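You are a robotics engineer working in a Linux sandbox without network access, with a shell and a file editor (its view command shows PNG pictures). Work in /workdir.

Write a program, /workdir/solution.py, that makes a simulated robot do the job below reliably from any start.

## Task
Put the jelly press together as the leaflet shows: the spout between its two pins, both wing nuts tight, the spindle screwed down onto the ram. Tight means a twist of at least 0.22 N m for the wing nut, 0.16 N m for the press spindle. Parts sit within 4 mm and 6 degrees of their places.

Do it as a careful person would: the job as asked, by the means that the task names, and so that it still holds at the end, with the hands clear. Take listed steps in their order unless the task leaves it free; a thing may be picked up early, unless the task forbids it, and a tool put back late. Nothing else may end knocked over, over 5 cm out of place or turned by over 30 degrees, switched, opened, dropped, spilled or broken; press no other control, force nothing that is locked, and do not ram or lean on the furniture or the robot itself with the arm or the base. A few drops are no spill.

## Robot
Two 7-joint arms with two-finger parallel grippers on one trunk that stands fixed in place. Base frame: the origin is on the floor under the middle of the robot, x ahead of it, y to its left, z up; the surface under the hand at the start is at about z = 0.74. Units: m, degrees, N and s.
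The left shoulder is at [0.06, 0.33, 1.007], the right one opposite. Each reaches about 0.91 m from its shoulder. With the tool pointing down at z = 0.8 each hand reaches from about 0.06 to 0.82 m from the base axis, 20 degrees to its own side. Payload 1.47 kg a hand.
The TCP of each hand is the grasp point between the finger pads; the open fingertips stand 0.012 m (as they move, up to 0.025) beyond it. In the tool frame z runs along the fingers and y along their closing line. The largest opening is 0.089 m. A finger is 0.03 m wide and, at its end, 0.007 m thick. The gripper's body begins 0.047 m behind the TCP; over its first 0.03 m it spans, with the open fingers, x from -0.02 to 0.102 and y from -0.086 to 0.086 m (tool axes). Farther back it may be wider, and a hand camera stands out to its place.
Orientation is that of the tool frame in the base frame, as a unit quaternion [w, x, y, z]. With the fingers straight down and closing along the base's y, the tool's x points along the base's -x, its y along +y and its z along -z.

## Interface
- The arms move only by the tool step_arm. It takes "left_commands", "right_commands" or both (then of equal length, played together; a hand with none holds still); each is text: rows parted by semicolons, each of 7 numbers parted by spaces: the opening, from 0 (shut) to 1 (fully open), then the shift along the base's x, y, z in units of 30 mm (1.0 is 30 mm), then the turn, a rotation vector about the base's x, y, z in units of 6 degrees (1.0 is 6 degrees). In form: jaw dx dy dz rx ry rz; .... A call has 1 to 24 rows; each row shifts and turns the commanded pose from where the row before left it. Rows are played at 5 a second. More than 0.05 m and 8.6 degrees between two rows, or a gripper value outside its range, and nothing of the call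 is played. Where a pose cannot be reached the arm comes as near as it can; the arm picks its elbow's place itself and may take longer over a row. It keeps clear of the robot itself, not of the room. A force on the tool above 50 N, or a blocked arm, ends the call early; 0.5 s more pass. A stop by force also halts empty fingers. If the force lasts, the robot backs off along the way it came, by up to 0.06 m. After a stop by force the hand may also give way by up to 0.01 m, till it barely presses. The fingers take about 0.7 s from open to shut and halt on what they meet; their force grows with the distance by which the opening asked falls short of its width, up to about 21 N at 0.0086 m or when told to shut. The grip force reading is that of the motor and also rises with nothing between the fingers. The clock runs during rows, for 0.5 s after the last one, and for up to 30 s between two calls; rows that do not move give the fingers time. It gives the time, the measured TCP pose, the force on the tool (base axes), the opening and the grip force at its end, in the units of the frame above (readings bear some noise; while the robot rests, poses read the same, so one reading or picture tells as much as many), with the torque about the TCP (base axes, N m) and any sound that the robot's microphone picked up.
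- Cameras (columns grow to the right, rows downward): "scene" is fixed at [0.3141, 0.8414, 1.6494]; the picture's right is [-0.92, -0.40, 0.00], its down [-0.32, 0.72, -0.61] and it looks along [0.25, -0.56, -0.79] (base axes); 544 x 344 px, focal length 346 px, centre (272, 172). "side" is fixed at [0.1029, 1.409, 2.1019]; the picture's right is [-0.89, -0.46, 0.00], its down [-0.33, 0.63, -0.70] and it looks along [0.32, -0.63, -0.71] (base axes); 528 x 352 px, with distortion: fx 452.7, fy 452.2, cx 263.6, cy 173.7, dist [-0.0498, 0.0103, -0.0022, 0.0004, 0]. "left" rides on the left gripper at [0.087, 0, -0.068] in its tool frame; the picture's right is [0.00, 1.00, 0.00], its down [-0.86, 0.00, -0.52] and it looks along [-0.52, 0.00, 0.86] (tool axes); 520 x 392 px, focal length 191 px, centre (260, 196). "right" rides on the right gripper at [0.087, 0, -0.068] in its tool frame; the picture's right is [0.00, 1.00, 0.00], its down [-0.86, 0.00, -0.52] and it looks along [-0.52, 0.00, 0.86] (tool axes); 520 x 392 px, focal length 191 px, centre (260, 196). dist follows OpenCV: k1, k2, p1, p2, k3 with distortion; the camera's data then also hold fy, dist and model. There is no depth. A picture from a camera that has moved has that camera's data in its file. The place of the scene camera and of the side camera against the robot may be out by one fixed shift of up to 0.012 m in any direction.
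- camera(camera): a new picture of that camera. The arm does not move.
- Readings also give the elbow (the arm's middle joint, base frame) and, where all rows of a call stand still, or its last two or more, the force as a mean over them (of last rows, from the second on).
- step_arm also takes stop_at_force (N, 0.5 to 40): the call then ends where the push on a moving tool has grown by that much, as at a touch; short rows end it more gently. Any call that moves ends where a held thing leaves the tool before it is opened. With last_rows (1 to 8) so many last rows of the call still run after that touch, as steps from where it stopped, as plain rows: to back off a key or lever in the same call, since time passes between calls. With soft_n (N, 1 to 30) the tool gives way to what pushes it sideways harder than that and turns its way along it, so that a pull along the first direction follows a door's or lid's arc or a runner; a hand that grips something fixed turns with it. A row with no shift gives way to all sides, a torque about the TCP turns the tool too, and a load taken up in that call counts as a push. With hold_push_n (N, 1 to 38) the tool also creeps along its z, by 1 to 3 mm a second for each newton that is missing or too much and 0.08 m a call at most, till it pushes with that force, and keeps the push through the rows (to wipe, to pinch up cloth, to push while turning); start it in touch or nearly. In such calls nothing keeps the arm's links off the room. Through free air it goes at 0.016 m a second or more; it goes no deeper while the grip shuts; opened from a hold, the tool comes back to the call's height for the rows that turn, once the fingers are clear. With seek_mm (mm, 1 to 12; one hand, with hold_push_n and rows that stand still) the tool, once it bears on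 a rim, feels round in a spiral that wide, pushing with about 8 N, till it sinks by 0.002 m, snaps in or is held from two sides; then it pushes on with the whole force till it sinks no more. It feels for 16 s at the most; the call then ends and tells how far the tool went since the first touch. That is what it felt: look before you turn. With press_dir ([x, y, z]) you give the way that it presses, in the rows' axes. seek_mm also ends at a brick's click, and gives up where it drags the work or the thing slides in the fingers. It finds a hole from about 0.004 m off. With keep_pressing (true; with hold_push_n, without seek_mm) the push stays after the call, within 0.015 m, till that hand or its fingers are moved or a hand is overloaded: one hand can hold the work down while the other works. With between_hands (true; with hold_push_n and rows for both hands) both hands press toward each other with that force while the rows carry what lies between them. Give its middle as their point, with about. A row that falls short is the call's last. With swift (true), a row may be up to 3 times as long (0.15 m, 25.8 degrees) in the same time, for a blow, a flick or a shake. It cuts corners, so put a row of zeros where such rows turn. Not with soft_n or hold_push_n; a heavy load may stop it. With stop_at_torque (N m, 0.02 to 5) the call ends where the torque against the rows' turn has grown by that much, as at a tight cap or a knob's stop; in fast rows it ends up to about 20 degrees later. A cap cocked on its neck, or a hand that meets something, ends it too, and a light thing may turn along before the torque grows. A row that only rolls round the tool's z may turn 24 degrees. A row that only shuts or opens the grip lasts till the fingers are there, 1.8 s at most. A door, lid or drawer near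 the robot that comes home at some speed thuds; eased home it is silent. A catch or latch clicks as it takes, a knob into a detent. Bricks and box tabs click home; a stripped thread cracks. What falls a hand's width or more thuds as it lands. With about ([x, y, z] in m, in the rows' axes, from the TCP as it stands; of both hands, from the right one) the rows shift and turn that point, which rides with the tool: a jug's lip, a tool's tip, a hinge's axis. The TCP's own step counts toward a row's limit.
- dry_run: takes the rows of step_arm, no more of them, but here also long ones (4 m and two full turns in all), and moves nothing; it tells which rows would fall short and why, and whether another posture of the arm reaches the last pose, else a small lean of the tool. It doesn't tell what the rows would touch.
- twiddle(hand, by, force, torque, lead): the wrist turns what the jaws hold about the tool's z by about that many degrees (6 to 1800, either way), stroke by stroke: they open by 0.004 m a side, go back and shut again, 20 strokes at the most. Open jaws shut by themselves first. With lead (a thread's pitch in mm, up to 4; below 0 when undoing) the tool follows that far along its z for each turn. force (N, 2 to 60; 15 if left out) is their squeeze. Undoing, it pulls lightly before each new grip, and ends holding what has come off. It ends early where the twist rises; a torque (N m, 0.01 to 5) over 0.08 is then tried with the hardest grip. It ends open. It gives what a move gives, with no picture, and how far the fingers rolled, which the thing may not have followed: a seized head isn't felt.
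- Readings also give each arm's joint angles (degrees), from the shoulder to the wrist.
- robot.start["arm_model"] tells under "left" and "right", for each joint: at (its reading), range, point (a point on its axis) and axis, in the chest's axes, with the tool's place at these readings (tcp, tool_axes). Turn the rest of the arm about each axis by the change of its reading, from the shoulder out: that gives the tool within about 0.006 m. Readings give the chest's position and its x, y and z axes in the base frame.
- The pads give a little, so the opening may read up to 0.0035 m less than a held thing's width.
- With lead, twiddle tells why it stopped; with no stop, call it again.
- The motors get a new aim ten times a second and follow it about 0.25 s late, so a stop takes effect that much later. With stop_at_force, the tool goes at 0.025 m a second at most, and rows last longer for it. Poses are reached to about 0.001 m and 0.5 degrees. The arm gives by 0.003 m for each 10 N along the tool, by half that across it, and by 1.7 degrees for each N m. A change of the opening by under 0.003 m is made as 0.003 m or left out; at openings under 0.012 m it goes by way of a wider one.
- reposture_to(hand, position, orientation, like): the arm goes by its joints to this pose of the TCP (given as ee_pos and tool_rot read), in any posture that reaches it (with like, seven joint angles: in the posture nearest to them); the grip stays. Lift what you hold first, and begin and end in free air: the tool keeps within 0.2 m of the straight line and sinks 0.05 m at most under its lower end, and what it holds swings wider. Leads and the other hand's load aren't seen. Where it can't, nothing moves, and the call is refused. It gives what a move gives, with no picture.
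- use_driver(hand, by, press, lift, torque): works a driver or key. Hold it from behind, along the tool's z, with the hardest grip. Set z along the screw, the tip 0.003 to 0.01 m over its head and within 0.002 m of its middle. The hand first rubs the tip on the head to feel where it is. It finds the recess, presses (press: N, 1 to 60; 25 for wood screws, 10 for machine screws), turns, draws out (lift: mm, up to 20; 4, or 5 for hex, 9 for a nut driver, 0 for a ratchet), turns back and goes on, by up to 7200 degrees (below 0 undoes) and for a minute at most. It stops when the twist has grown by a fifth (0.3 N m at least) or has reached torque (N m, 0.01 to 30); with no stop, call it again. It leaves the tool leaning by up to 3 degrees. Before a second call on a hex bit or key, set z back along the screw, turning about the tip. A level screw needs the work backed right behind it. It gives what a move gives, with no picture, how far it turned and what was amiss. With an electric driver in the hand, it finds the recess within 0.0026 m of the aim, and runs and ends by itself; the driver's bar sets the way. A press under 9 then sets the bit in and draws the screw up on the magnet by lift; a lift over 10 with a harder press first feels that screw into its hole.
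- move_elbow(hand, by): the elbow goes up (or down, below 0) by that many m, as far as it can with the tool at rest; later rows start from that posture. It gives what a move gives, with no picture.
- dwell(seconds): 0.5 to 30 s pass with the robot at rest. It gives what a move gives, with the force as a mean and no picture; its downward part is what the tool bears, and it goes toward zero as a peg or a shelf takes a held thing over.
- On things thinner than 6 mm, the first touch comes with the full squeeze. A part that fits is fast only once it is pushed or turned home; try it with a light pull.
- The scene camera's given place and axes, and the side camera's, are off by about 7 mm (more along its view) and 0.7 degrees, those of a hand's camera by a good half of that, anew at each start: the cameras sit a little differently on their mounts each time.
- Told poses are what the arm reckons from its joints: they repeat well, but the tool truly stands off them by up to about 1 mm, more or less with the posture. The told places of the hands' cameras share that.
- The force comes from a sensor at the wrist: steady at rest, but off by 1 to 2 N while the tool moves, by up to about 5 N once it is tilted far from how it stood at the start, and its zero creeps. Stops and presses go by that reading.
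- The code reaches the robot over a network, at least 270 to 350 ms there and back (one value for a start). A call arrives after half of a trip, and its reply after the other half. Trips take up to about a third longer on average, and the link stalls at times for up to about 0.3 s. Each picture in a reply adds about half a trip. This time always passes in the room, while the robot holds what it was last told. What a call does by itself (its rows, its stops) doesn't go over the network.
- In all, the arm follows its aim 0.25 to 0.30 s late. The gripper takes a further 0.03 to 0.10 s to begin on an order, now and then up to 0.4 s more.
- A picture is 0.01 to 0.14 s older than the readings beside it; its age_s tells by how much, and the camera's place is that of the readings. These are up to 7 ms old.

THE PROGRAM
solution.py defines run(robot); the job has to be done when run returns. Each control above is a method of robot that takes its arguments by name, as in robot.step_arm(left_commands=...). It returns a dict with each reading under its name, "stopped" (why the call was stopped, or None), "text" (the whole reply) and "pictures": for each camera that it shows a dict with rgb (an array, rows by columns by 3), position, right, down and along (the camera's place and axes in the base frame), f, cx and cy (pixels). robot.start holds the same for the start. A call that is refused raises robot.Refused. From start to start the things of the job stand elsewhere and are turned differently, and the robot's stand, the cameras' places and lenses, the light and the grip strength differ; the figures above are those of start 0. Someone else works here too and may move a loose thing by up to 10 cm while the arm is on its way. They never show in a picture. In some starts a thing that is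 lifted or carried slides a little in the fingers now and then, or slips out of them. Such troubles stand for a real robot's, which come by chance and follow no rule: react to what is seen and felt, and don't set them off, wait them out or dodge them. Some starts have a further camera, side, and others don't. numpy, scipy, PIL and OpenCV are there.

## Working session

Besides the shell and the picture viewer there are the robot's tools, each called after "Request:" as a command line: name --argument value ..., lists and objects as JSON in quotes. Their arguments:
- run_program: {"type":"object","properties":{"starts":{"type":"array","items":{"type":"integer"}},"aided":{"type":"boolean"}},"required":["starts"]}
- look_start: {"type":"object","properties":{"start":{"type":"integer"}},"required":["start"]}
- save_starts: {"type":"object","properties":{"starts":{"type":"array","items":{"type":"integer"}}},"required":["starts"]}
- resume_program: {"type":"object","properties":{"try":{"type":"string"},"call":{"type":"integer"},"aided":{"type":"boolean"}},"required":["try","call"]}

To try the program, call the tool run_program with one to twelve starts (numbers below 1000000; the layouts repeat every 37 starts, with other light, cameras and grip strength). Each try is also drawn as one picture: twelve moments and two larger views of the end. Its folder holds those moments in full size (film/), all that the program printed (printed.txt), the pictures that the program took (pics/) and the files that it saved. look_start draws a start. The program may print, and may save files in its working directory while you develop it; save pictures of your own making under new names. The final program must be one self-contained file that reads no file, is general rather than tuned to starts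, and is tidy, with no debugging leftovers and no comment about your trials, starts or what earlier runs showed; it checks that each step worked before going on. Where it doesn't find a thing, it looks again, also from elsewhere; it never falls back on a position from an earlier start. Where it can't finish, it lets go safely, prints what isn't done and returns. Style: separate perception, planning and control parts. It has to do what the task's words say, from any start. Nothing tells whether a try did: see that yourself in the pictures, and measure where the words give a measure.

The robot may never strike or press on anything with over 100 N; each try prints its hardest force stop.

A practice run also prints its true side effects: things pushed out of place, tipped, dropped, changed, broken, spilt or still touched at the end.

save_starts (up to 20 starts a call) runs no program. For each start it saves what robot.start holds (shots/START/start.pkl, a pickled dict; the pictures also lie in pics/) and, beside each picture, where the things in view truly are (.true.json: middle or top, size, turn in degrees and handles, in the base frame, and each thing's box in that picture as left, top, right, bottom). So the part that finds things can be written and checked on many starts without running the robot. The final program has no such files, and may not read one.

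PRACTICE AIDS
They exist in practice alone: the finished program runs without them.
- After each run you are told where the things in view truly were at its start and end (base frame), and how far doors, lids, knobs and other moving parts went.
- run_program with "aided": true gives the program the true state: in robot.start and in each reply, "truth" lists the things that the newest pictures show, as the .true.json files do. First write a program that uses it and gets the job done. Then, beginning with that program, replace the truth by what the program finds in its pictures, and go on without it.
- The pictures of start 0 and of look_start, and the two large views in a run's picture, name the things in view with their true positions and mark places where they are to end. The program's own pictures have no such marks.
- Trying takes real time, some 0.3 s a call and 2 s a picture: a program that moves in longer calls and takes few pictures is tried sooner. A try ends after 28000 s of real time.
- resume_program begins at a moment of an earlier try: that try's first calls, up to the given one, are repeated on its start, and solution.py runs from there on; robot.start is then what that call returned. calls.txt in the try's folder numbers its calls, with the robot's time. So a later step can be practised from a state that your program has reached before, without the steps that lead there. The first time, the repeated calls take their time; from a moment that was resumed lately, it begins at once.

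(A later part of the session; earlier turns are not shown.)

```bash
cd /workdir && cat src/c_fit.py src/d_map.py
```

```text
# =============================================================================================
# Perception: pictures, and fitting part models to their edges
# =============================================================================================

CAMERA_ON_TOOL = np.array([[0.0, -0.8560, -0.5170, 0.0866],
                           [1.0, 0.0, 0.0, 0.0],
                           [0.0, -0.5170, 0.8560, -0.0674],
                           [0.0, 0.0, 0.0, 1.0]])

# How a pose may be off: each column is one likely shift and turn, in the base's axes.
FLAT = np.diag([0.02, 0.02, 0, 0, 0, 0.3])
ROUND = np.diag([0.02, 0.02, 0, 0, 0, 0])
LOOSE = np.diag([0.02, 0.02, 0.01, 0.2, 0.2, 0.3])
UPWARD = np.diag([0, 0, MM, 0, 0, 0])

# How a camera may be off, in its own axes, once its picture of the fingers is right.
MOUNT_SPREAD = np.diag([0.5 * MM, 0.5 * MM, 1.5 * MM] + [0.4 * DEG] * 3)
MOUNT_SPREAD[:3, 3:] = np.cross(carry(inverse(CAMERA_ON_TOOL), 0.005 * Z), 0.4 * DEG * np.eye(3)).T

# How each paint looks against the table: the mean and spread of its brightness; then for redness
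# and for yellowness the value at the table's brightness, its slope with brightness, its spread.
PALETTE = {
    "table": (0.0, 0.25, 0.0, -0.07, 0.018, -0.01, -0.22, 0.04),
    "green": (-0.55, 0.45, -0.29, 0.35, 0.11, -0.22, -0.29, 0.05),
    "white": (0.33, 0.22, -0.04, -0.07, 0.025, -0.27, -0.19, 0.045),
    "grey": (-0.6, 0.55, -0.09, 0.02, 0.04, -0.375, -0.04, 0.06),
    "black": (-1.8, 0.45, -0.09, 0.0, 0.035, -0.38, 0.0, 0.05),
    "oak": (-0.8, 0.48, 0.12, -0.12, 0.036, -0.025, -0.27, 0.056),
    "walnut": (-0.9, 0.42, 0.17, -0.13, 0.04, -0.2, -0.2, 0.06),
    "red": (-1.2, 0.53, 0.13, -0.515, 0.1, -0.14, -0.18, 0.08),
}


class Thing:
    """A part in the room: its kind, its model and where it is believed to be."""

    def __init__(self, kind, pose, shape=None):
        self.kind, self.pose = kind, pose
        self.shape = shape or SHAPES[kind]
        self.fitted = False

    @property
    def middle(self):
        return carry(self.pose, self.shape.middle)

    @property
    def cloud(self):
        return carry(self.pose, self.shape.cloud)

    def moved(self, pose):
        return Thing(self.kind, pose, self.shape)

    def entry(self, starts, ends, grow=-0.3 * MM):
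        """The share of each way, from start to end, after which it enters the thing; else 1."""
        starts = np.broadcast_to(starts, ends.shape)
        ways, offsets = ends - starts, self.middle - starts
        along = np.clip(np.sum(ways * offsets, 1) / np.sum(ways * ways, 1), 0, 1)
        near = norm(ways * along[:, None] - offsets) < self.shape.radius + abs(grow)
        shares = np.ones(len(ends))
        if near.any():
            back = inverse(self.pose)
            shares[near] = self.shape.entry(carry(back, starts[near]), carry(back, ends[near]), grow)
        return shares


def ground_under(things, points, top=TABLE + 0.06):
    """The height of what lies under each point, from a given height down."""
    ends = points * (1, 1, 0) + TABLE * Z
    shares = [thing.entry(ends + (top - TABLE) * Z, ends, 0) for thing in things]
    return top + (TABLE - top) * np.min([np.ones(len(points))] + shares, 0)


class Lens:
    """How a hand's camera truly sits against its told place."""

    def __init__(self):
        self.error, self.hands = np.eye(4), {}


class View:
    """One picture from a hand's camera."""

    def __init__(self, picture, lens, opening):
        self.rgb = np.asarray(picture["rgb"], np.float32) / 255
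        self.lens, self.opening = lens, opening
        self.focal = picture["f"]
        self.centre = np.array([picture["cx"], picture["cy"]]) - 0.5
        self.told = np.eye(4)
        self.told[:3] = np.array([picture[k] for k in ("right", "down", "along", "position")]).T
        left, _, right = np.linalg.svd(self.told[:3, :3])
        self.told[:3, :3] = left @ right

    @property
    def tool(self):
        return self.told @ inverse(CAMERA_ON_TOOL)

    @property
    def pose(self):
        return self.told @ self.lens.error

    @property
    def eye(self):
        return origin(self.pose)

    def project(self, points):
        """Pixel places and depths of points."""
        local = carry(inverse(self.pose), points)
        depth = np.maximum(local[..., 2], 1e-3)
        return self.centre + self.focal * local[..., :2] / depth[..., None], depth

    def slopes(self, points):
        """How the pixel places of points change as these move: one 2 x 3 matrix for each."""
        pixels, depth = self.project(points)
        axes = self.pose[:3, :3].T
        return ((self.focal * axes[:2] - (pixels - self.centre)[..., None] * axes[2])
                / depth[:, None, None])

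    def at_height(self, pixels, z):
        """Where the rays through pixels meet a level plane."""
        flat = (np.asarray(pixels, float) - self.centre) / self.focal
        rays = np.concatenate([flat, np.ones_like(flat[..., :1])], -1) @ self.pose[:3, :3].T
        return self.eye + rays * ((z - self.eye[2]) / np.minimum(rays[..., 2], -1e-3))[..., None]

    def sample(self, image, pixels, how=cv2.INTER_LINEAR):
        grid = np.asarray(pixels, np.float32)
        flat = grid.reshape(-1, 2)
        padded = np.zeros((-(-len(flat) // 512) * 512 + 512, 2), np.float32)
        padded[:len(flat)] = flat
        values = cv2.remap(image, padded.reshape(-1, 512, 2), None, how,
                           borderMode=cv2.BORDER_REPLICATE)
        return values.reshape(-1, *image.shape[2:])[:len(flat)].reshape(
            grid.shape[:-1] + image.shape[2:])

    def silhouette(self, solids, pose):
        mask = np.zeros(self.rgb.shape[:2], np.uint8)
        pixels, depth = self.project(carry(pose, np.vstack(solids)))
        pixels = np.c_[(pixels * 8).round(), depth > 0.01].astype(np.int32)
        for corners in np.split(pixels, np.cumsum([len(s) for s in solids[:-1]])):
            corners = corners[corners[:, 2] > 0, :2]
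            if len(corners) > 2:
                cv2.fillConvexPoly(mask, cv2.convexHull(corners), 1, shift=3)
        return mask

    def covered(self, things, margin=1):
        """The pixels that things cover, with a margin in pixels."""
        mask = np.zeros(self.rgb.shape[:2], np.uint8)
        for thing in things:
            mask |= self.silhouette(thing.shape.solids, thing.pose)
        return cv2.dilate(mask, np.ones((2 * margin + 1,) * 2, np.uint8))

    @property
    def hand(self):
        """The pixels that the camera's own gripper covers."""
        shape = gripper(self.opening)
        if shape not in self.lens.hands:
            mask = self.silhouette(shape.solids[:11], self.tool)
            self.lens.hands[shape] = cv2.dilate(mask, np.ones((9, 9), np.uint8))
        return self.lens.hands[shape]

    def tones(self):
        """Each pixel's brightness, redness and yellowness, as logarithms, against the table's."""
        red, green, blue = np.log(cv2.GaussianBlur(self.rgb, (3, 3), 0.6) + 0.03).transpose(2, 0, 1)
        tones = np.dstack([(red + green + blue) / 3, red - green, green - blue])
        some = tones[::3, ::3][self.hand[::3, ::3] == 0]
        table = np.array([-0.5, 0.09, 0.41])
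        for spread in ((0.6, 0.13, 0.17), (0.5, 0.07, 0.1), (0.5, 0.05, 0.08)):
            alike = some[norm((some - table) / spread) < 1]
            if len(alike) > 100:
                table = np.median(alike, 0)
        return (tones - table).astype(np.float32)

    @cached_property
    def paints(self):
        """For each paint, how likely each pixel is to show it; a speck is unlike its surround."""
        light, red, yellow = self.tones().transpose(2, 0, 1)
        noise = 1 + 0.5 * np.minimum(light, 0) ** 2
        odds = {}
        for name, (mean, spread, *lines) in PALETTE.items():
            square = ((light - mean) / spread) ** 2
            for tone, (at, slope, width) in zip((red, yellow), (lines[:3], lines[3:])):
                square += ((tone - at - slope * light) / (width * noise)) ** 2
            odds[name] = (1 + square / 8) ** -5.5 / (spread * lines[2] * lines[5] * noise ** 2)
        total = sum(odds.values()) + 2
        paints = {name: value / total for name, value in odds.items()}
        surround = cv2.medianBlur((self.rgb * 255).astype(np.uint8), 41) / np.float32(255)
        contrast = np.log((cv2.GaussianBlur(self.rgb, (3, 3), 0.6) + 0.1) / (surround + 0.1))
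        paints["speck"] = 1 - np.exp(-np.sum(contrast ** 2, -1) / np.float32(0.12))
        return {name: (255 * share).astype(np.uint8) for name, share in paints.items()}

    def paint(self, names, pixels=None):
        """How likely some pixels, or all, are to show any of the named paints."""
        return sum(self.paints[name] if pixels is None else self.sample(self.paints[name], pixels)
                   for name in names) / np.float32(255)

    def imagined(self, tool):
        """The same camera at another pose of the tool, to tell what it would show."""
        other = copy.copy(self)
        other.told = tool @ CAMERA_ON_TOOL
        return other

    def shows(self, points, others=()):
        """Which points lie in the picture, clear of the gripper and of other things."""
        pixels, depth = self.project(points)
        limit = np.array(self.rgb.shape[1::-1]) - 5
        seen = (depth > 0.03) & np.all((pixels > 4) & (pixels < limit), -1)
        seen &= self.sample(self.hand, pixels, cv2.INTER_NEAREST) == 0
        for other in others:
            seen[seen] = other.entry(self.eye, points[seen]) == 1
        return seen


def visible_edges(view, thing, others):
    """Indices of the thing's edge points that should show in the view."""
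    index = thing.shape.outline(carry(inverse(thing.pose), view.eye))
    points = carry(thing.pose, thing.shape.edges.points[index])
    return index[view.shows(points, [o for o in others if o is not thing])]


def edge_normals(view, thing, index):
    """Edge points in the room, their pixel places, picture normals and the normals' slopes."""
    points = carry(thing.pose, thing.shape.edges.points[index])
    slopes = view.slopes(points)
    tangent = np.einsum("nij,nj->ni", slopes, thing.shape.edges.along[index] @ thing.pose[:3, :3].T)
    normal = unit(tangent[:, ::-1] * (1, -1))
    return points, view.project(points)[0], normal, np.einsum("ni,nij->nj", normal, slopes)


def find_edges(view, pixels, normal, reach):
    """Offset and contrast of the likeliest picture edge across each expected one."""
    steps = np.arange(-np.ceil(2 * reach) - 2, np.ceil(2 * reach) + 2.1, 0.5)
    line = pixels[:, None] + steps[:, None] * normal[:, None]
    side = (normal[:, ::-1] * (1, -1))[:, None]
    colours = sum(view.sample(view.rgb, line + k * side, cv2.INTER_CUBIC) for k in (-1, 0, 1)) / 3
    light = 0.15 + (colours[:, 3:] + colours[:, :-3]).mean(-1) / 2
    contrast = norm(colours[:, 3:] - colours[:, :-3])
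    steps = steps[:-3] + 0.75
    before, here, after = contrast[:, :-2], contrast[:, 1:-1], contrast[:, 2:]
    relative = here / light[:, 1:-1]
    merit = np.where((here >= before) & (here > after),
                     relative / (relative + 0.4) * np.exp(-0.5 * (steps[1:-1] / reach) ** 2), 0)
    best = np.arange(len(pixels)), merit.argmax(1)
    bend = np.minimum((before - 2 * here + after)[best], -1e-6)
    offset = steps[1:-1][best[1]] + np.clip(0.25 * (before - after)[best] / bend, -0.25, 0.25)
    return offset, np.where(merit[best] > 0, relative[best], 0)


def aim_lens(views):
    """Shift the lens of some pictures with open jaws till the fingers show where they are."""
    view, fingers = views[0], Thing("fingers", views[0].tool, open_fingertips())
    light = np.percentile([each.rgb.mean(-1) for each in views], 75, 0)
    light = np.clip(3 * light / np.median(light) - 1, 0, 1).astype(np.float32)
    edges = fingers.shape.edges
    first, second = (np.sum(normals * (origin(CAMERA_ON_TOOL) - edges.points), 1) > 0
                     for normals in (edges.first, edges.second))
    rim = np.flatnonzero((first != second) & (edges.points[:, 2] > -0.02))
    for step, count, blur in ((3, 6, 4), (1, 3, 1.5), (0.3, 3, 1), (0.1, 3, 1)):
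        shifts = box(*[step * np.arange(-count, count + 1)] * 3)
        points, _, normal, _ = edge_normals(view, fingers, rim)
        pixels = view.project(points - shifts[:, None] @ view.pose[:3, :3].T)[0]
        outer, inner = (view.sample(cv2.GaussianBlur(light, (0, 0), blur), pixels + side * normal)
                        for side in (blur, -blur))
        view.lens.error = view.lens.error @ shift(*shifts[np.abs(outer - inner).sum(1).argmax()])
    view.lens.hands.clear()


def twist_rows(slopes, points, centre):
    return np.hstack([slopes, np.cross(points - centre, slopes)])


def twisted(pose, step, centre):
    return shift(*step[:3]) @ turned_about(centre, step[3:]) @ pose


def fit(things, spreads, views, others=(), reaches=(4, 2.8, 2, 1.4, 1, 1), lenses=()):
    """Move things, and any given lenses, until their edges lie on those in the pictures.

    Each round looks for edges within one of the reaches, in pixels.
    """
    spread = block_diag(*spreads, *[MOUNT_SPREAD] * len(lenses))
    total, shown = np.zeros(len(spread)), {}
    for count, reach in enumerate(reaches):
        matrix, vector = np.zeros((len(spread),) * 2), np.zeros(len(spread))
        for (i, thing), view in itertools.product(enumerate(things), views):
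            if count % 3 == 0:
                shown[i, view] = visible_edges(view, thing, {*things, *others})
            if len(shown[i, view]) < 4:
                continue
            points, pixels, normal, slopes = edge_normals(view, thing, shown[i, view])
            offset, contrast = find_edges(view, pixels, normal, reach)
            weight = (contrast ** 2 / (contrast ** 2 + 0.05)
                      / (1 + (offset / (0.6 * reach)) ** 2) ** 2 / reach ** 2)
            rows = np.zeros((len(points), len(spread)))
            rows[:, 6 * i:6 * i + 6] = twist_rows(slopes, points, thing.middle)
            if view.lens in lenses:
                k = 6 * (len(things) + lenses.index(view.lens))
                rows[:, k:k + 6] = -twist_rows(slopes @ view.pose[:3, :3],
                                               carry(inverse(view.pose), points), 0)
            matrix += rows.T @ (rows * weight[:, None])
            vector += rows.T @ (offset * weight)
        step = np.linalg.solve(spread.T @ matrix @ spread + np.eye(len(spread)),
                               spread.T @ vector - total)
        total += step
        moves = (spread @ step).reshape(-1, 6)
        for thing, move in zip(things, moves):
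            thing.pose = twisted(thing.pose, move, thing.middle)
        for lens, move in zip(lenses, moves[len(things):]):
            lens.error = lens.error @ twisted(np.eye(4), move, np.zeros(3))


def hinge(thing, point, vector):
    """The shift and turn of a thing's middle as it turns a little about a point."""
    return np.r_[np.cross(vector, thing.middle - point), vector]


def play_in_hand(thing, tool):
    """How a held thing may be off: it slides down; a wide one also sags and skews on the pads."""
    pads, axes = carry(tool, 0.018 * Z), tool[:3, :3].T
    sag = np.cross(thing.middle - pads, -Z) * 1.5 * DEG / 0.06
    if thing.kind == "spindle":
        sag = axes[1] * 1.5 * DEG
    skew = DEG * (1.0 if thing.shape.radius > 0.06 else 0.05)
    upright = unit(Z - axes[1] * axes[1, 2])
    return np.array([np.r_[Z * MM, 0, 0, 0], hinge(thing, pads, sag),
                     np.r_[axes[0] * (0.1 * MM + 0.05 * skew), 0, 0, 0],
                     np.r_[axes[1] * (0.05 * MM + 0.02 * skew), 0, 0, 0],
                     hinge(thing, pads, axes[1] * skew), hinge(thing, pads, upright * skew)]).T


def edge_support(thing, views, others=()):
    """The share of the thing's expected edges that the pictures confirm, and their number."""
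    marks = [np.zeros(0)]
    for view in views:
        index = visible_edges(view, thing, others)
        if len(index):
            _, pixels, normal, _ = edge_normals(view, thing, index)
            offset, contrast = find_edges(view, pixels, normal, 1.0)
            marks.append(contrast ** 2 / (contrast ** 2 + 0.03) * np.exp(-(offset / 1.0) ** 2))
    marks = np.concatenate(marks)
    return marks.sum() / (len(marks) + 5), len(marks)


def find_disc(view, guess, radius, reach):
    """The middle of the plainest and clearest level disc within some reach of a guess."""
    offsets = reach / 20 * box(range(-20, 21), range(-20, 21), (0,)) / MM
    spots = guess + offsets[norm(offsets) < reach]
    middle, inner, outer = (
        view.sample(view.rgb, view.project(spots[:, None] + circle(share * radius))[0],
                    cv2.INTER_CUBIC) for share in (0, 0.73, 1.33))
    face = (middle + inner).mean(1, keepdims=True) / 2
    rim, blots = (norm(inner - other) / (0.15 + face.mean(-1)) for other in (outer, face))
    scores = np.mean(rim / (rim + 0.25) - blots / (blots + 0.25), 1)
    return spots[np.argmax(scores - 0.07 * (norm(spots - guess) / reach) ** 2)]


# =============================================================================================
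# Perception: the table, and what stands on it besides the parts
# =============================================================================================


def grid(low, high, cell, z=TABLE):
    """Points of a level grid; the first index runs along x and the second along y."""
    xs, ys = (np.arange(a, b, cell) for a, b in zip(low[:2], high[:2]))
    return np.stack(np.broadcast_arrays(xs[:, None], ys, z), -1)


def depth_inside(outline, points):
    """How far points lie inside a convex outline; negative outside it."""
    sides = ConvexHull(outline).equations
    return -(np.asarray(points)[..., :2] @ sides[:, :2].T + sides[:, 2]).max(-1)


def grown(outline, margin):
    around = np.reshape(outline, (-1, 1, 2)) + polygon(margin, 8)
    return cv2.convexHull(around.reshape(-1, 2).astype(np.float32))[:, 0]


def table_outline(views):
    """The rectangle round the largest level patch that has the table's colour."""
    cells = grid((-0.3, -1.3), (1.3, 1.3), 0.01)
    votes, seen = np.zeros((2, *cells.shape[:2]))
    for view in views:
        pixels, distance = view.project(cells)[0], norm(cells - view.eye)
        glare = view.sample(view.rgb, pixels).min(-1) > 0.93
        weight = (view.shows(cells) & ~glare & (distance < 1.1)) / distance ** 2
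        votes += weight * (view.paint(["table"], pixels) > 0.5)
        seen += weight
    patch = ndimage.binary_opening(votes > 0.45 * seen, np.ones((3, 3)))
    labels, count = ndimage.label(ndimage.binary_dilation(patch, iterations=3))
    if not count:
        return None
    largest = patch & (labels == np.bincount(labels[patch]).argmax())
    return cv2.boxPoints(cv2.minAreaRect(cells[largest][:, :2].astype(np.float32)))


def find_clutter(views, things, *regions, cell=0.01):
    """Convex things round whatever hides the table from every side and is no known thing."""
    cells = grid(regions[-1].min(0), regions[-1].max(0), cell)
    known = [view.covered(things, 2) for view in views]

    def see_through(points):
        clear, blocked = np.zeros((2, *points.shape[:-1]))
        for view, mask in zip(views, known):
            pixels = view.project(points)[0]
            counts = (view.shows(points) & (norm(points - view.eye) < 0.8)
                      & (view.sample(view.rgb, pixels).min(-1) < 0.93))
            table = view.paint(["table"], pixels) > 0.5
            clear += counts & table
            blocked += counts & ~table & (view.sample(mask, pixels, cv2.INTER_NEAREST) == 0)
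        return clear, blocked

    clear, blocked = see_through(cells)
    footprint = (blocked >= 2) & (clear <= 0.15 * blocked)
    footprint &= np.all([depth_inside(region, cells) > cell for region in regions], 0)
    footprint = ndimage.binary_opening(footprint, np.ones((2, 2)))
    labels, count = ndimage.label(footprint, np.ones((3, 3)))
    room = ndimage.distance_transform_edt(footprint) * cell
    clutter = []
    for patch in (labels == k + 1 for k in range(count)):
        heights = np.arange(0, min(0.3, 6 * room[patch].max()), cell)
        columns = cells[patch][:, None] + heights[:, None] * Z
        clear, blocked = see_through(columns)
        solid = columns[np.minimum.accumulate((clear <= 0.15 * blocked), axis=1)]
        corners = (solid[:, None] + box((-6, 6), (-6, 6), (0, 10))).reshape(-1, 3)
        shape = Shape([corners[ConvexHull(corners).vertices]], 6 * MM)
        clutter.append(Thing("clutter", np.eye(4), shape))
    return clutter
```

```bash
cd /workdir && cat src/e_search.py
```

```text
# =============================================================================================
# Perception: searching for parts
# =============================================================================================

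# How many there are of a kind; its paints; how many turns about its z leave it the same (0 if it
# is round); the turns in which it rests on a flat top; the least merit at which it is believed.
Kind = namedtuple("Kind", "count paints symmetry rests least")
UPRIGHT = np.zeros(3)
KINDS = {
    "stand": Kind(1, ("green",), 1, (UPRIGHT,), 0.25),
    "yoke": Kind(1, ("green",), 2, (UPRIGHT,), 0.25),
    "ring": Kind(1, ("grey", "black"), 9, (UPRIGHT,), 0.25),
    "rack": Kind(1, ("walnut",), 2, (UPRIGHT,), 0.25),
    "board": Kind(1, ("walnut",), 1, (UPRIGHT,), 0.25),
    "hoop": Kind(1, ("red",), 9, (UPRIGHT,), 0.25),
    "pan": Kind(1, ("white",), 1, (UPRIGHT,), 0.17),
    "stave": Kind(9, ("oak",), 2, (UPRIGHT, X * 90 * DEG, Y * 90 * DEG), 0.37),
    "ram": Kind(1, ("walnut", "oak"), 0, (UPRIGHT, X * 111 * DEG), 0.25),
    "spindle": Kind(1, ("black", "grey"), 6, (X * 90 * DEG,), 0.25),
    "washer": Kind(2, ("white", "grey"), 0, (UPRIGHT,), 0.45),
    "nut": Kind(2, ("speck",), 2, (UPRIGHT, X * 98 * DEG), 0.36),
}
SPINDLE_SEAT = shift(95 * MM, 0, 11 * MM)     # in the frame of the board


def bears(thing):
    """Whether other things may lie on a thing."""
    return thing.kind in ("rack", "board") or (thing.fitted and thing.kind in ("stand", "pan", "ring"))


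def resting(shape, vector):
    """The pose in which a turned body rests on z = 0 with its middle over the origin."""
    pose = turn(vector)
    x, y, _ = carry(pose, shape.middle)
    return shift(-x, -y, -carry(pose, shape.corners)[:, 2].min()) @ pose if norm(vector) else pose


def rests_of(thing):
    """The poses in which a thing rests on z = 0, each with the like side up that is nearest up."""
    count = KINDS[thing.kind].symmetry or 72
    return [max((resting(thing.shape, vector) @ turn(Z * 2 * np.pi * k / count)
                 for k in range(count)), key=lambda rest: rest[2, :3] @ thing.pose[2, :3])
            for vector in KINDS[thing.kind].rests]


def best_views(views, point, count):
    showing = [view for view in views if view.shows(point + 0.02 * np.array([X, Y, -X, -Y])).any()]
    return sorted(showing, key=lambda view: norm(view.eye - point))[:count]


def evidence(views, images, masks, cells, levels, cell):
    """For a stack of level grids, the mean over the views of what they show at each cell."""
    sums = np.zeros((levels, *cells.shape[:2], 2), np.float32)
    for view, image, mask in zip(views, images, masks):
        pair = np.dstack([image, np.ones_like(image)]) * (mask == 0)[..., None]
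        weight = (view.project(cells)[1] > 0.05) * (0.4 / norm(cells - view.eye)) ** 2
        weight = np.repeat(weight[..., None], 2, -1).astype(np.float32)
        lens = np.array([[view.focal, 0, view.centre[0]], [0, view.focal, view.centre[1]],
                         [0, 0, 1]]) @ view.pose[:3, :3].T
        for level in range(levels):
            plane = np.c_[cell * Y, cell * X, cells[0, 0] + level * cell * Z - view.eye]
            sums[level] += weight * cv2.warpPerspective(
                pair, lens @ plane, cells.shape[1::-1],
                flags=cv2.INTER_LINEAR | cv2.WARP_INVERSE_MAP)
    return sums[..., 0] / (sums[..., 1] + 0.3)


def probes_of(thing, cell):
    """Points just inside a thing's edges, which count for it, and beside it, which count against."""
    shape = thing.shape
    outward = unit(shape.edges.first + shape.edges.second)
    inner, outer = (shape.edges.points + k * outward for k in (-0.6 * cell, 1.6 * cell))
    inner = carry(thing.pose, inner[shape.distance(inner) < 0.3 * MM])
    outer = carry(thing.pose, outer[shape.distance(outer) > cell])
    outer = outer[thing.entry(outer + 0.2 * Z, outer - 0.2 * Z) == 1]
    count = int(np.clip(shape.radius / MM * 1.5, 50, 200))
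    inner, outer = (p[np.linspace(0, len(p) - 1, count).astype(int)] for p in (inner, outer))
    return np.vstack([inner, outer]), np.repeat([1, -0.7], count).astype(np.float32) / count


def likely_poses(kind, views, known, region):
    """Poses within a convex region at which the kind's paints fill its model, best first."""
    shape, (count, paints, symmetry, rests, _) = SHAPES[kind], KINDS[kind]
    cell = 4 * MM if shape.radius > 0.03 else 2.5 * MM
    cells = grid(region.min(0) - shape.radius - 0.04, region.max(0) + shape.radius + 0.04, cell)
    masked = [thing for thing in known if not bears(thing) or KINDS[thing.kind].paints[0] in paints]
    top = 0.02 + max(carry(resting(shape, vector), shape.corners)[:, 2].max() for vector in rests)
    images = (np.maximum(view.paint(paints), 0.3 * (kind != "nut") * (1 - view.paint(["table"])))
              for view in views)
    volume = evidence(views, images, [view.covered(masked) | view.hand for view in views],
                      cells, int(top / cell) + 2, cell)
    inside = depth_inside(region, cells) > 0
    nearest = ndimage.distance_transform_edt((volume.max(0) < 0.35) | ~inside) * cell
    hollow = max(shape.distance(shape.middle[None])[0], 0)
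    middles = np.argwhere(inside & (nearest < hollow + 3 * cell))
    if not len(middles):
        return []
    feet = cells[tuple(middles.T)]
    feet[:, 2] = ground_under(known, feet)
    strides = np.array(volume.strides)[[1, 2, 0]] // volume.itemsize
    starts = np.c_[middles, np.round((feet[:, 2] - TABLE) / cell)].astype(int) @ strides
    found = []
    for vector in rests:
        rest = resting(shape, vector)
        probes, weights = probes_of(Thing(kind, rest), cell)
        period = 2 * np.pi / (1 if norm(vector) else symmetry or np.inf)
        steps = max(1, int(np.ceil(period / min(20 * DEG, 1.6 * cell / shape.radius))))
        for k in range(steps):
            spin = turn(Z * period * k / steps)
            spots = np.round(carry(spin, probes) / cell).astype(int)
            spots[:, 2] = np.clip(spots[:, 2], 0, len(volume) - 1)
            scores = sum(weight * volume.take(starts + offset, mode="clip")
                         for weight, offset in zip(weights, spots @ strides))
            for _ in range(count + 6):
                i = scores.argmax()
                if scores[i] < 0.08:
                    break
                found.append((scores[i], shift(*feet[i]) @ spin @ rest))
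                scores[np.abs(middles - middles[i]).max(1) * cell < 0.016] = 0
    return [pose for _, pose in sorted(found, key=lambda pair: -pair[0])]


@lru_cache(maxsize=None)
def all_turns(kind, step=15 * DEG):
    """Rotations that cover every way in which a part may have come to lie."""
    turns, period = [], 2 * np.pi / (KINDS[kind].symmetry or np.inf)
    most_tilt = np.pi if norm(KINDS[kind].rests[-1]) else np.pi / 2
    for tilt in np.arange(0, most_tilt + step / 2, step):
        bearings, rolls = (max(1, round(arc / step)) for arc in (2 * np.pi * np.sin(tilt), period))
        turns += [turn(heading(2 * np.pi * i / bearings) * tilt) @ turn(Z * period * k / rolls)
                  for i in range(bearings) for k in range(rolls)]
    return np.array(turns)


def edge_maps(view, pixels, size, hidden, bins):
    """For some directions, how strong an edge runs across each near some pixels of a size."""
    smooth = cv2.GaussianBlur(view.rgb, (0, 0), max(0.6, 0.25 * size))
    light = (0.15 + smooth.mean(-1, keepdims=True)) * 4 / max(1, 0.4 * size)
    dx, dy = (cv2.Sobel(smooth, cv2.CV_32F, k, 1 - k) / light for k in (1, 0))
    angles = np.arange(bins, dtype=np.float32) * np.float32(np.pi / bins)
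    across = np.array([norm(np.cos(angle) * dx + np.sin(angle) * dy) for angle in angles])
    strength = np.maximum(across - np.roll(across, bins // 2, 0), 0) ** 2
    strength = np.where(hidden, np.float32(0.15), strength / (strength + np.float32(0.06)))
    return np.array([view.sample(cv2.GaussianBlur(each, (0, 0), 0.6 * size), pixels)
                     for each in strength])


def tumbled_poses(kind, views, known, centre, count, half=16, reach=8, bins=8):
    """Poses near a centre, turned any way, at which the model's edges best meet the pictures'."""
    shape, turns = SHAPES[kind], all_turns(kind)
    cell, side = shape.radius / (half - 2), 2 * half + 1
    some = np.linspace(0, len(shape.edges.points) - 1, 400).astype(int)
    edges = Edges(*(column[some] for column in shape.edges))
    points, along, first, second = (
        (vectors @ turns[:, :3, :3].transpose(0, 2, 1)).astype(np.float32)
        for vectors in (edges.points - shape.middle, *edges[1:4]))
    offsets = box(*[range(-reach, reach + 1)] * 3) / MM
    offsets = cell * offsets[norm(offsets) < reach]
    scores = np.zeros((len(turns), len(offsets)), np.float32)
    for view in views:
        middle, slopes = view.project(centre)[0], view.slopes(centre[None])[0]
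        size = cell * np.linalg.norm(slopes, 2)
        facing = [np.sum(n * (view.eye - centre - points), -1) > 0 for n in (first, second)]
        shown = np.nonzero((facing[0] != facing[1]) | (facing[0] & edges.sharp))
        spots = (view.project(centre + points[shown])[0] - middle) / size
        spots = np.clip(spots.round().astype(int) + half, 0, side - 1)
        way = along[shown] @ slopes.T
        way = np.round(np.arctan2(way[:, 0], -way[:, 1]) * bins / np.pi).astype(int) % bins
        templates = sparse.csr_matrix(
            (1 / np.bincount(shown[0])[shown[0]], (shown[0], (way * side + spots[:, 0]) * side + spots[:, 1])),
            (len(turns), bins * side ** 2), np.float32)
        span = (-half - reach, -half - reach), (half + reach + 1, half + reach + 1)
        before = [thing for thing in known if not bears(thing)
                  and norm(thing.middle - view.eye) < norm(centre - view.eye) - shape.radius]
        maps = edge_maps(view, middle + size * grid(*span, 1)[..., :2], size,
                         view.covered(before) | view.hand, bins)
        windows = np.lib.stride_tricks.sliding_window_view(maps, (2 * reach + 1,) * 2, (1, 2))
        shifts = np.round(offsets @ slopes.T / size).astype(int) + reach
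        scores += (templates @ windows.reshape(bins * side ** 2, -1))[:, shifts @ (2 * reach + 1, 1)]
    poses = []
    for i in np.argsort(-scores.max(1))[:20 * count]:
        pose = shift(*centre + offsets[scores[i].argmax()]) @ turns[i] @ shift(*-shape.middle)
        if len(poses) < count and all(apart(pose, other)[1] > 20 * DEG for other in poses):
            poses.append(pose)
    return poses


def paint_share(thing, views, others):
    """The share of the thing's expected surface that shows its paints."""
    faces, normals = (column[:300] for column in thing.shape.faces)
    points, normals = carry(thing.pose, faces), normals @ thing.pose[:3, :3].T
    marks = [np.zeros(3)]
    for view in views:
        front = points[np.sum(unit(view.eye - points) * normals, 1) > 0.3]
        shown = front[view.shows(front, [other for other in others if other is not thing])]
        marks.append(view.paint(KINDS[thing.kind].paints, view.project(shown)[0]))
    return np.concatenate(marks).mean()


def exposure(thing, views, others):
    """The largest share of a thing that any one of the views would show."""
    points = carry(thing.pose, thing.shape.faces.points[:60])
    others = [other for other in others if other is not thing]
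    return max((view.shows(points, others).mean() for view in views
                if norm(view.eye - thing.middle) < 0.35 + 6 * thing.shape.radius), default=0)


def merit(thing, views, others):
    return edge_support(thing, views, others)[0] * np.sqrt(paint_share(thing, views, others))


def pin_marks(stand, views, others):
    """How much the places of the stand's pins stand out from its plate in some pictures."""
    pins, marks = prism(PINS, 34, 39), [np.zeros(1)]
    points = np.array([carry(stand.pose @ turn(Z * angle * DEG), pins) for angle in (0, 6, -6)])
    for view in views:
        on, left, right = view.sample(view.rgb, view.project(points)[0], cv2.INTER_CUBIC)
        mark = np.minimum(norm(on - left), norm(on - right)) / (0.15 + (left + right).mean(-1) / 2)
        marks.append((mark / (mark + 0.3))[view.shows(points, others).all(0)])
    return np.concatenate(marks).mean()


def lying(thing):
    return tilt_of(thing.pose) > 5 * DEG


def freedom(thing):
    """How a loose thing may be moved in a fit to pictures from several sides."""
    if lying(thing):
        return LOOSE
    return (FLAT if KINDS[thing.kind].symmetry else ROUND) + UPWARD * (thing.pose[2, 3] > TABLE + MM)


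def hovering(thing, others):
    """How far a thing is believed to be over what lies under it."""
    cloud = thing.cloud[::max(1, len(thing.shape.cloud) // 600)]
    near = [other for other in others if other is not thing and other.kind != "clutter"
            and norm(other.middle - thing.middle) < other.shape.radius + thing.shape.radius + 0.2]
    starts, ends = cloud + 4 * MM * Z, cloud * (1, 1, 0) + (TABLE - 0.01) * Z
    shares = np.min([np.ones(len(cloud))] + [other.entry(starts, ends) for other in near], 0)
    gaps = np.minimum(shares * (starts - ends)[:, 2] - 4 * MM, cloud[:, 2] - TABLE)
    return gaps[shares > 0].min(initial=1)


def settle(thing, others):
    """Bring a tumbled thing into a rest that it is close to, and down on what is under it."""
    for rest in rests_of(thing):
        up = thing.pose[:3, :3] @ rest[2, :3]
        if up[2] > np.cos(min(2.5 * MM / thing.shape.radius, 6 * DEG)):
            thing.pose = turned_about(thing.middle, np.cross(up, Z)) @ thing.pose
    gap = hovering(thing, others)
    if abs(gap) < 3.5 * MM:
        thing.pose = raised(thing.pose, -gap)


def set_down(thing):
    """The pose on the table into which a thing falls that is let go close to one of its rests."""
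    rest = max(rests_of(thing), key=lambda rest: rest[2, :3] @ thing.pose[2, :3])
    return place(*thing.middle[:2], TABLE, yaw_of(thing.pose @ inverse(rest))) @ rest


def overlap(first, second):
    if norm(first.middle - second.middle) > first.shape.radius + second.shape.radius:
        return False
    points = carry(inverse(second.pose) @ first.pose, first.shape.faces.points[:60])
    near, share = (-1.5 * MM, 0.08) if bears(second) or second.fitted else (1.5 * MM, 0.25)
    return np.mean(second.shape.distance(points) < near) > share


def best_fit(rivals, views, others, spread=None, reaches=(4, 2.8, 2, 1.4, 1, 1)):
    """Of some rival beliefs, each fitted to the pictures, the one with most merit; and that."""
    for rival in rivals:
        fit([rival], [freedom(rival) if spread is None else spread], views, others, reaches)
    return max(((rival, merit(rival, views, others)) for rival in rivals), key=lambda pair: pair[1])


def face_spout(pan, views, others):
    """Turn the pan the way round that its spout shows."""
    turns = [pan.moved(pan.pose @ turn(Z * angle * DEG)) for angle in range(20, 345, 5)]
    other, value = best_fit(sorted(turns, key=lambda rival: merit(rival, views, others))[-3:],
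                            views, others, reaches=(2.8, 2, 1.4, 1, 1))
    same, usual = best_fit([pan.moved(pan.pose)], views, others, reaches=(2.8, 2, 1.4, 1, 1))
    note("SPOUT", usual, value, apart(other.pose, pan.pose)[1] / DEG)
    if value > usual + 0.02:
        pan.pose = other.pose


def polish(thing, views, others):
    """Refit a thing from nearby poses for as long as that helps; tell its merit."""
    symmetry, extent = KINDS[thing.kind].symmetry, norm(thing.shape.corners[:, :2]).max()
    slide, swing = min(0.012, extent / 4), min(0.012 / extent, 15 * DEG)
    moves = [shift(*way * slide) for way in (X, -X, Y, -Y)]
    if thing.shape.high[0] > 2 * thing.shape.high[1]:
        moves += [shift(2.2 * slide), shift(-2.2 * slide)]
    moves += [turn(Z * angle) for angle in (swing, -swing, np.pi)[:(0, 3, 2)[min(symmetry, 2)]]]
    views, others = best_views(views, thing.middle, 6), [o for o in others if o is not thing]
    best, tried = -1, [np.eye(4)]
    for _ in range(1 if lying(thing) else 4):
        rival, value = best_fit([thing.moved(thing.pose @ move) for move in tried], views, others,
                                reaches=(2.8, 2, 1.4, 1, 1))
        if value < best + 0.01:
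            break
        best, thing.pose, tried = value, rival.pose, moves
    return best


def identify(rivals, views, others, may_tumble):
    """What best explains the pictures round some rival beliefs, and its merit."""
    kind, least = rivals[0].kind, KINDS[rivals[0].kind].least
    views = best_views(views, rivals[0].middle, 6)
    best, value = best_fit(rivals, views, others)
    if 0.5 * least < value < 0.55:
        value = polish(best, views, others)
    if may_tumble and views and (lying(best) or value < least + 0.15):
        centre = best.middle if value > least else rivals[0].middle
        tumbled = [Thing(kind, pose) for pose in tumbled_poses(kind, views[:4], others, centre, 3)]
        other, more = best_fit(tumbled, views, others, LOOSE / 2, (2.8, 2.8, 2, 2, 1.4, 1.4, 1, 1))
        if more > value + 0.02 and abs(hovering(other, others)) < 6 * MM:
            best, value = other, more
    settle(best, others)
    if kind == "pan" and value > 0.5 * least:
        face_spout(best, views, others)
    return best, value * min(1, exposure(best, views, others) / 0.6) ** 2


def search(kind, views, known, region, wanted, hints=(), may_tumble=True):
    """The likeliest further things of a kind, each fitted to the pictures, with their merits."""
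    shape, least, found = SHAPES[kind], KINDS[kind].least, []
    poses = [*hints] + [board.pose @ SPINDLE_SEAT @ turn(Z * k * 30 * DEG) for board in known
                        for k in (0, 1) if (board.kind, kind) == ("board", "spindle")]
    poses += likely_poses(kind, views, known, region)
    distinct = (9 if KINDS[kind].symmetry == 9 else 25) * DEG
    for _ in range(wanted + len(hints) + (10 if shape.radius < 0.03 else 6)):
        if not poses or sum(value > least + 0.1 for _, value in found) >= wanted:
            break
        middle = carry(poses[0], shape.middle)
        near = [norm(carry(pose, shape.middle) - middle) < 0.02 for pose in poses]
        rivals = []
        for pose in itertools.compress(poses, near):
            if len(rivals) < 5 and all(apart(pose, other.pose)[1] > distinct for other in rivals):
                rivals.append(Thing(kind, pose))
        others = known + [thing for thing, value in found if value > least]
        best, value = identify(rivals, views, others, may_tumble)
        poses = [pose for pose, gone in zip(poses, near)
                 if not gone and not (value > least and overlap(Thing(kind, pose), best))]
        twins = [pair for pair in found if pair[1] < value and overlap(best, pair[0])]
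        if not any(overlap(best, other) for other in others if other not in dict(twins)):
            found = [pair for pair in found if pair not in twins] + [(best, value)]
    return sorted(found, key=lambda pair: -pair[1])
```

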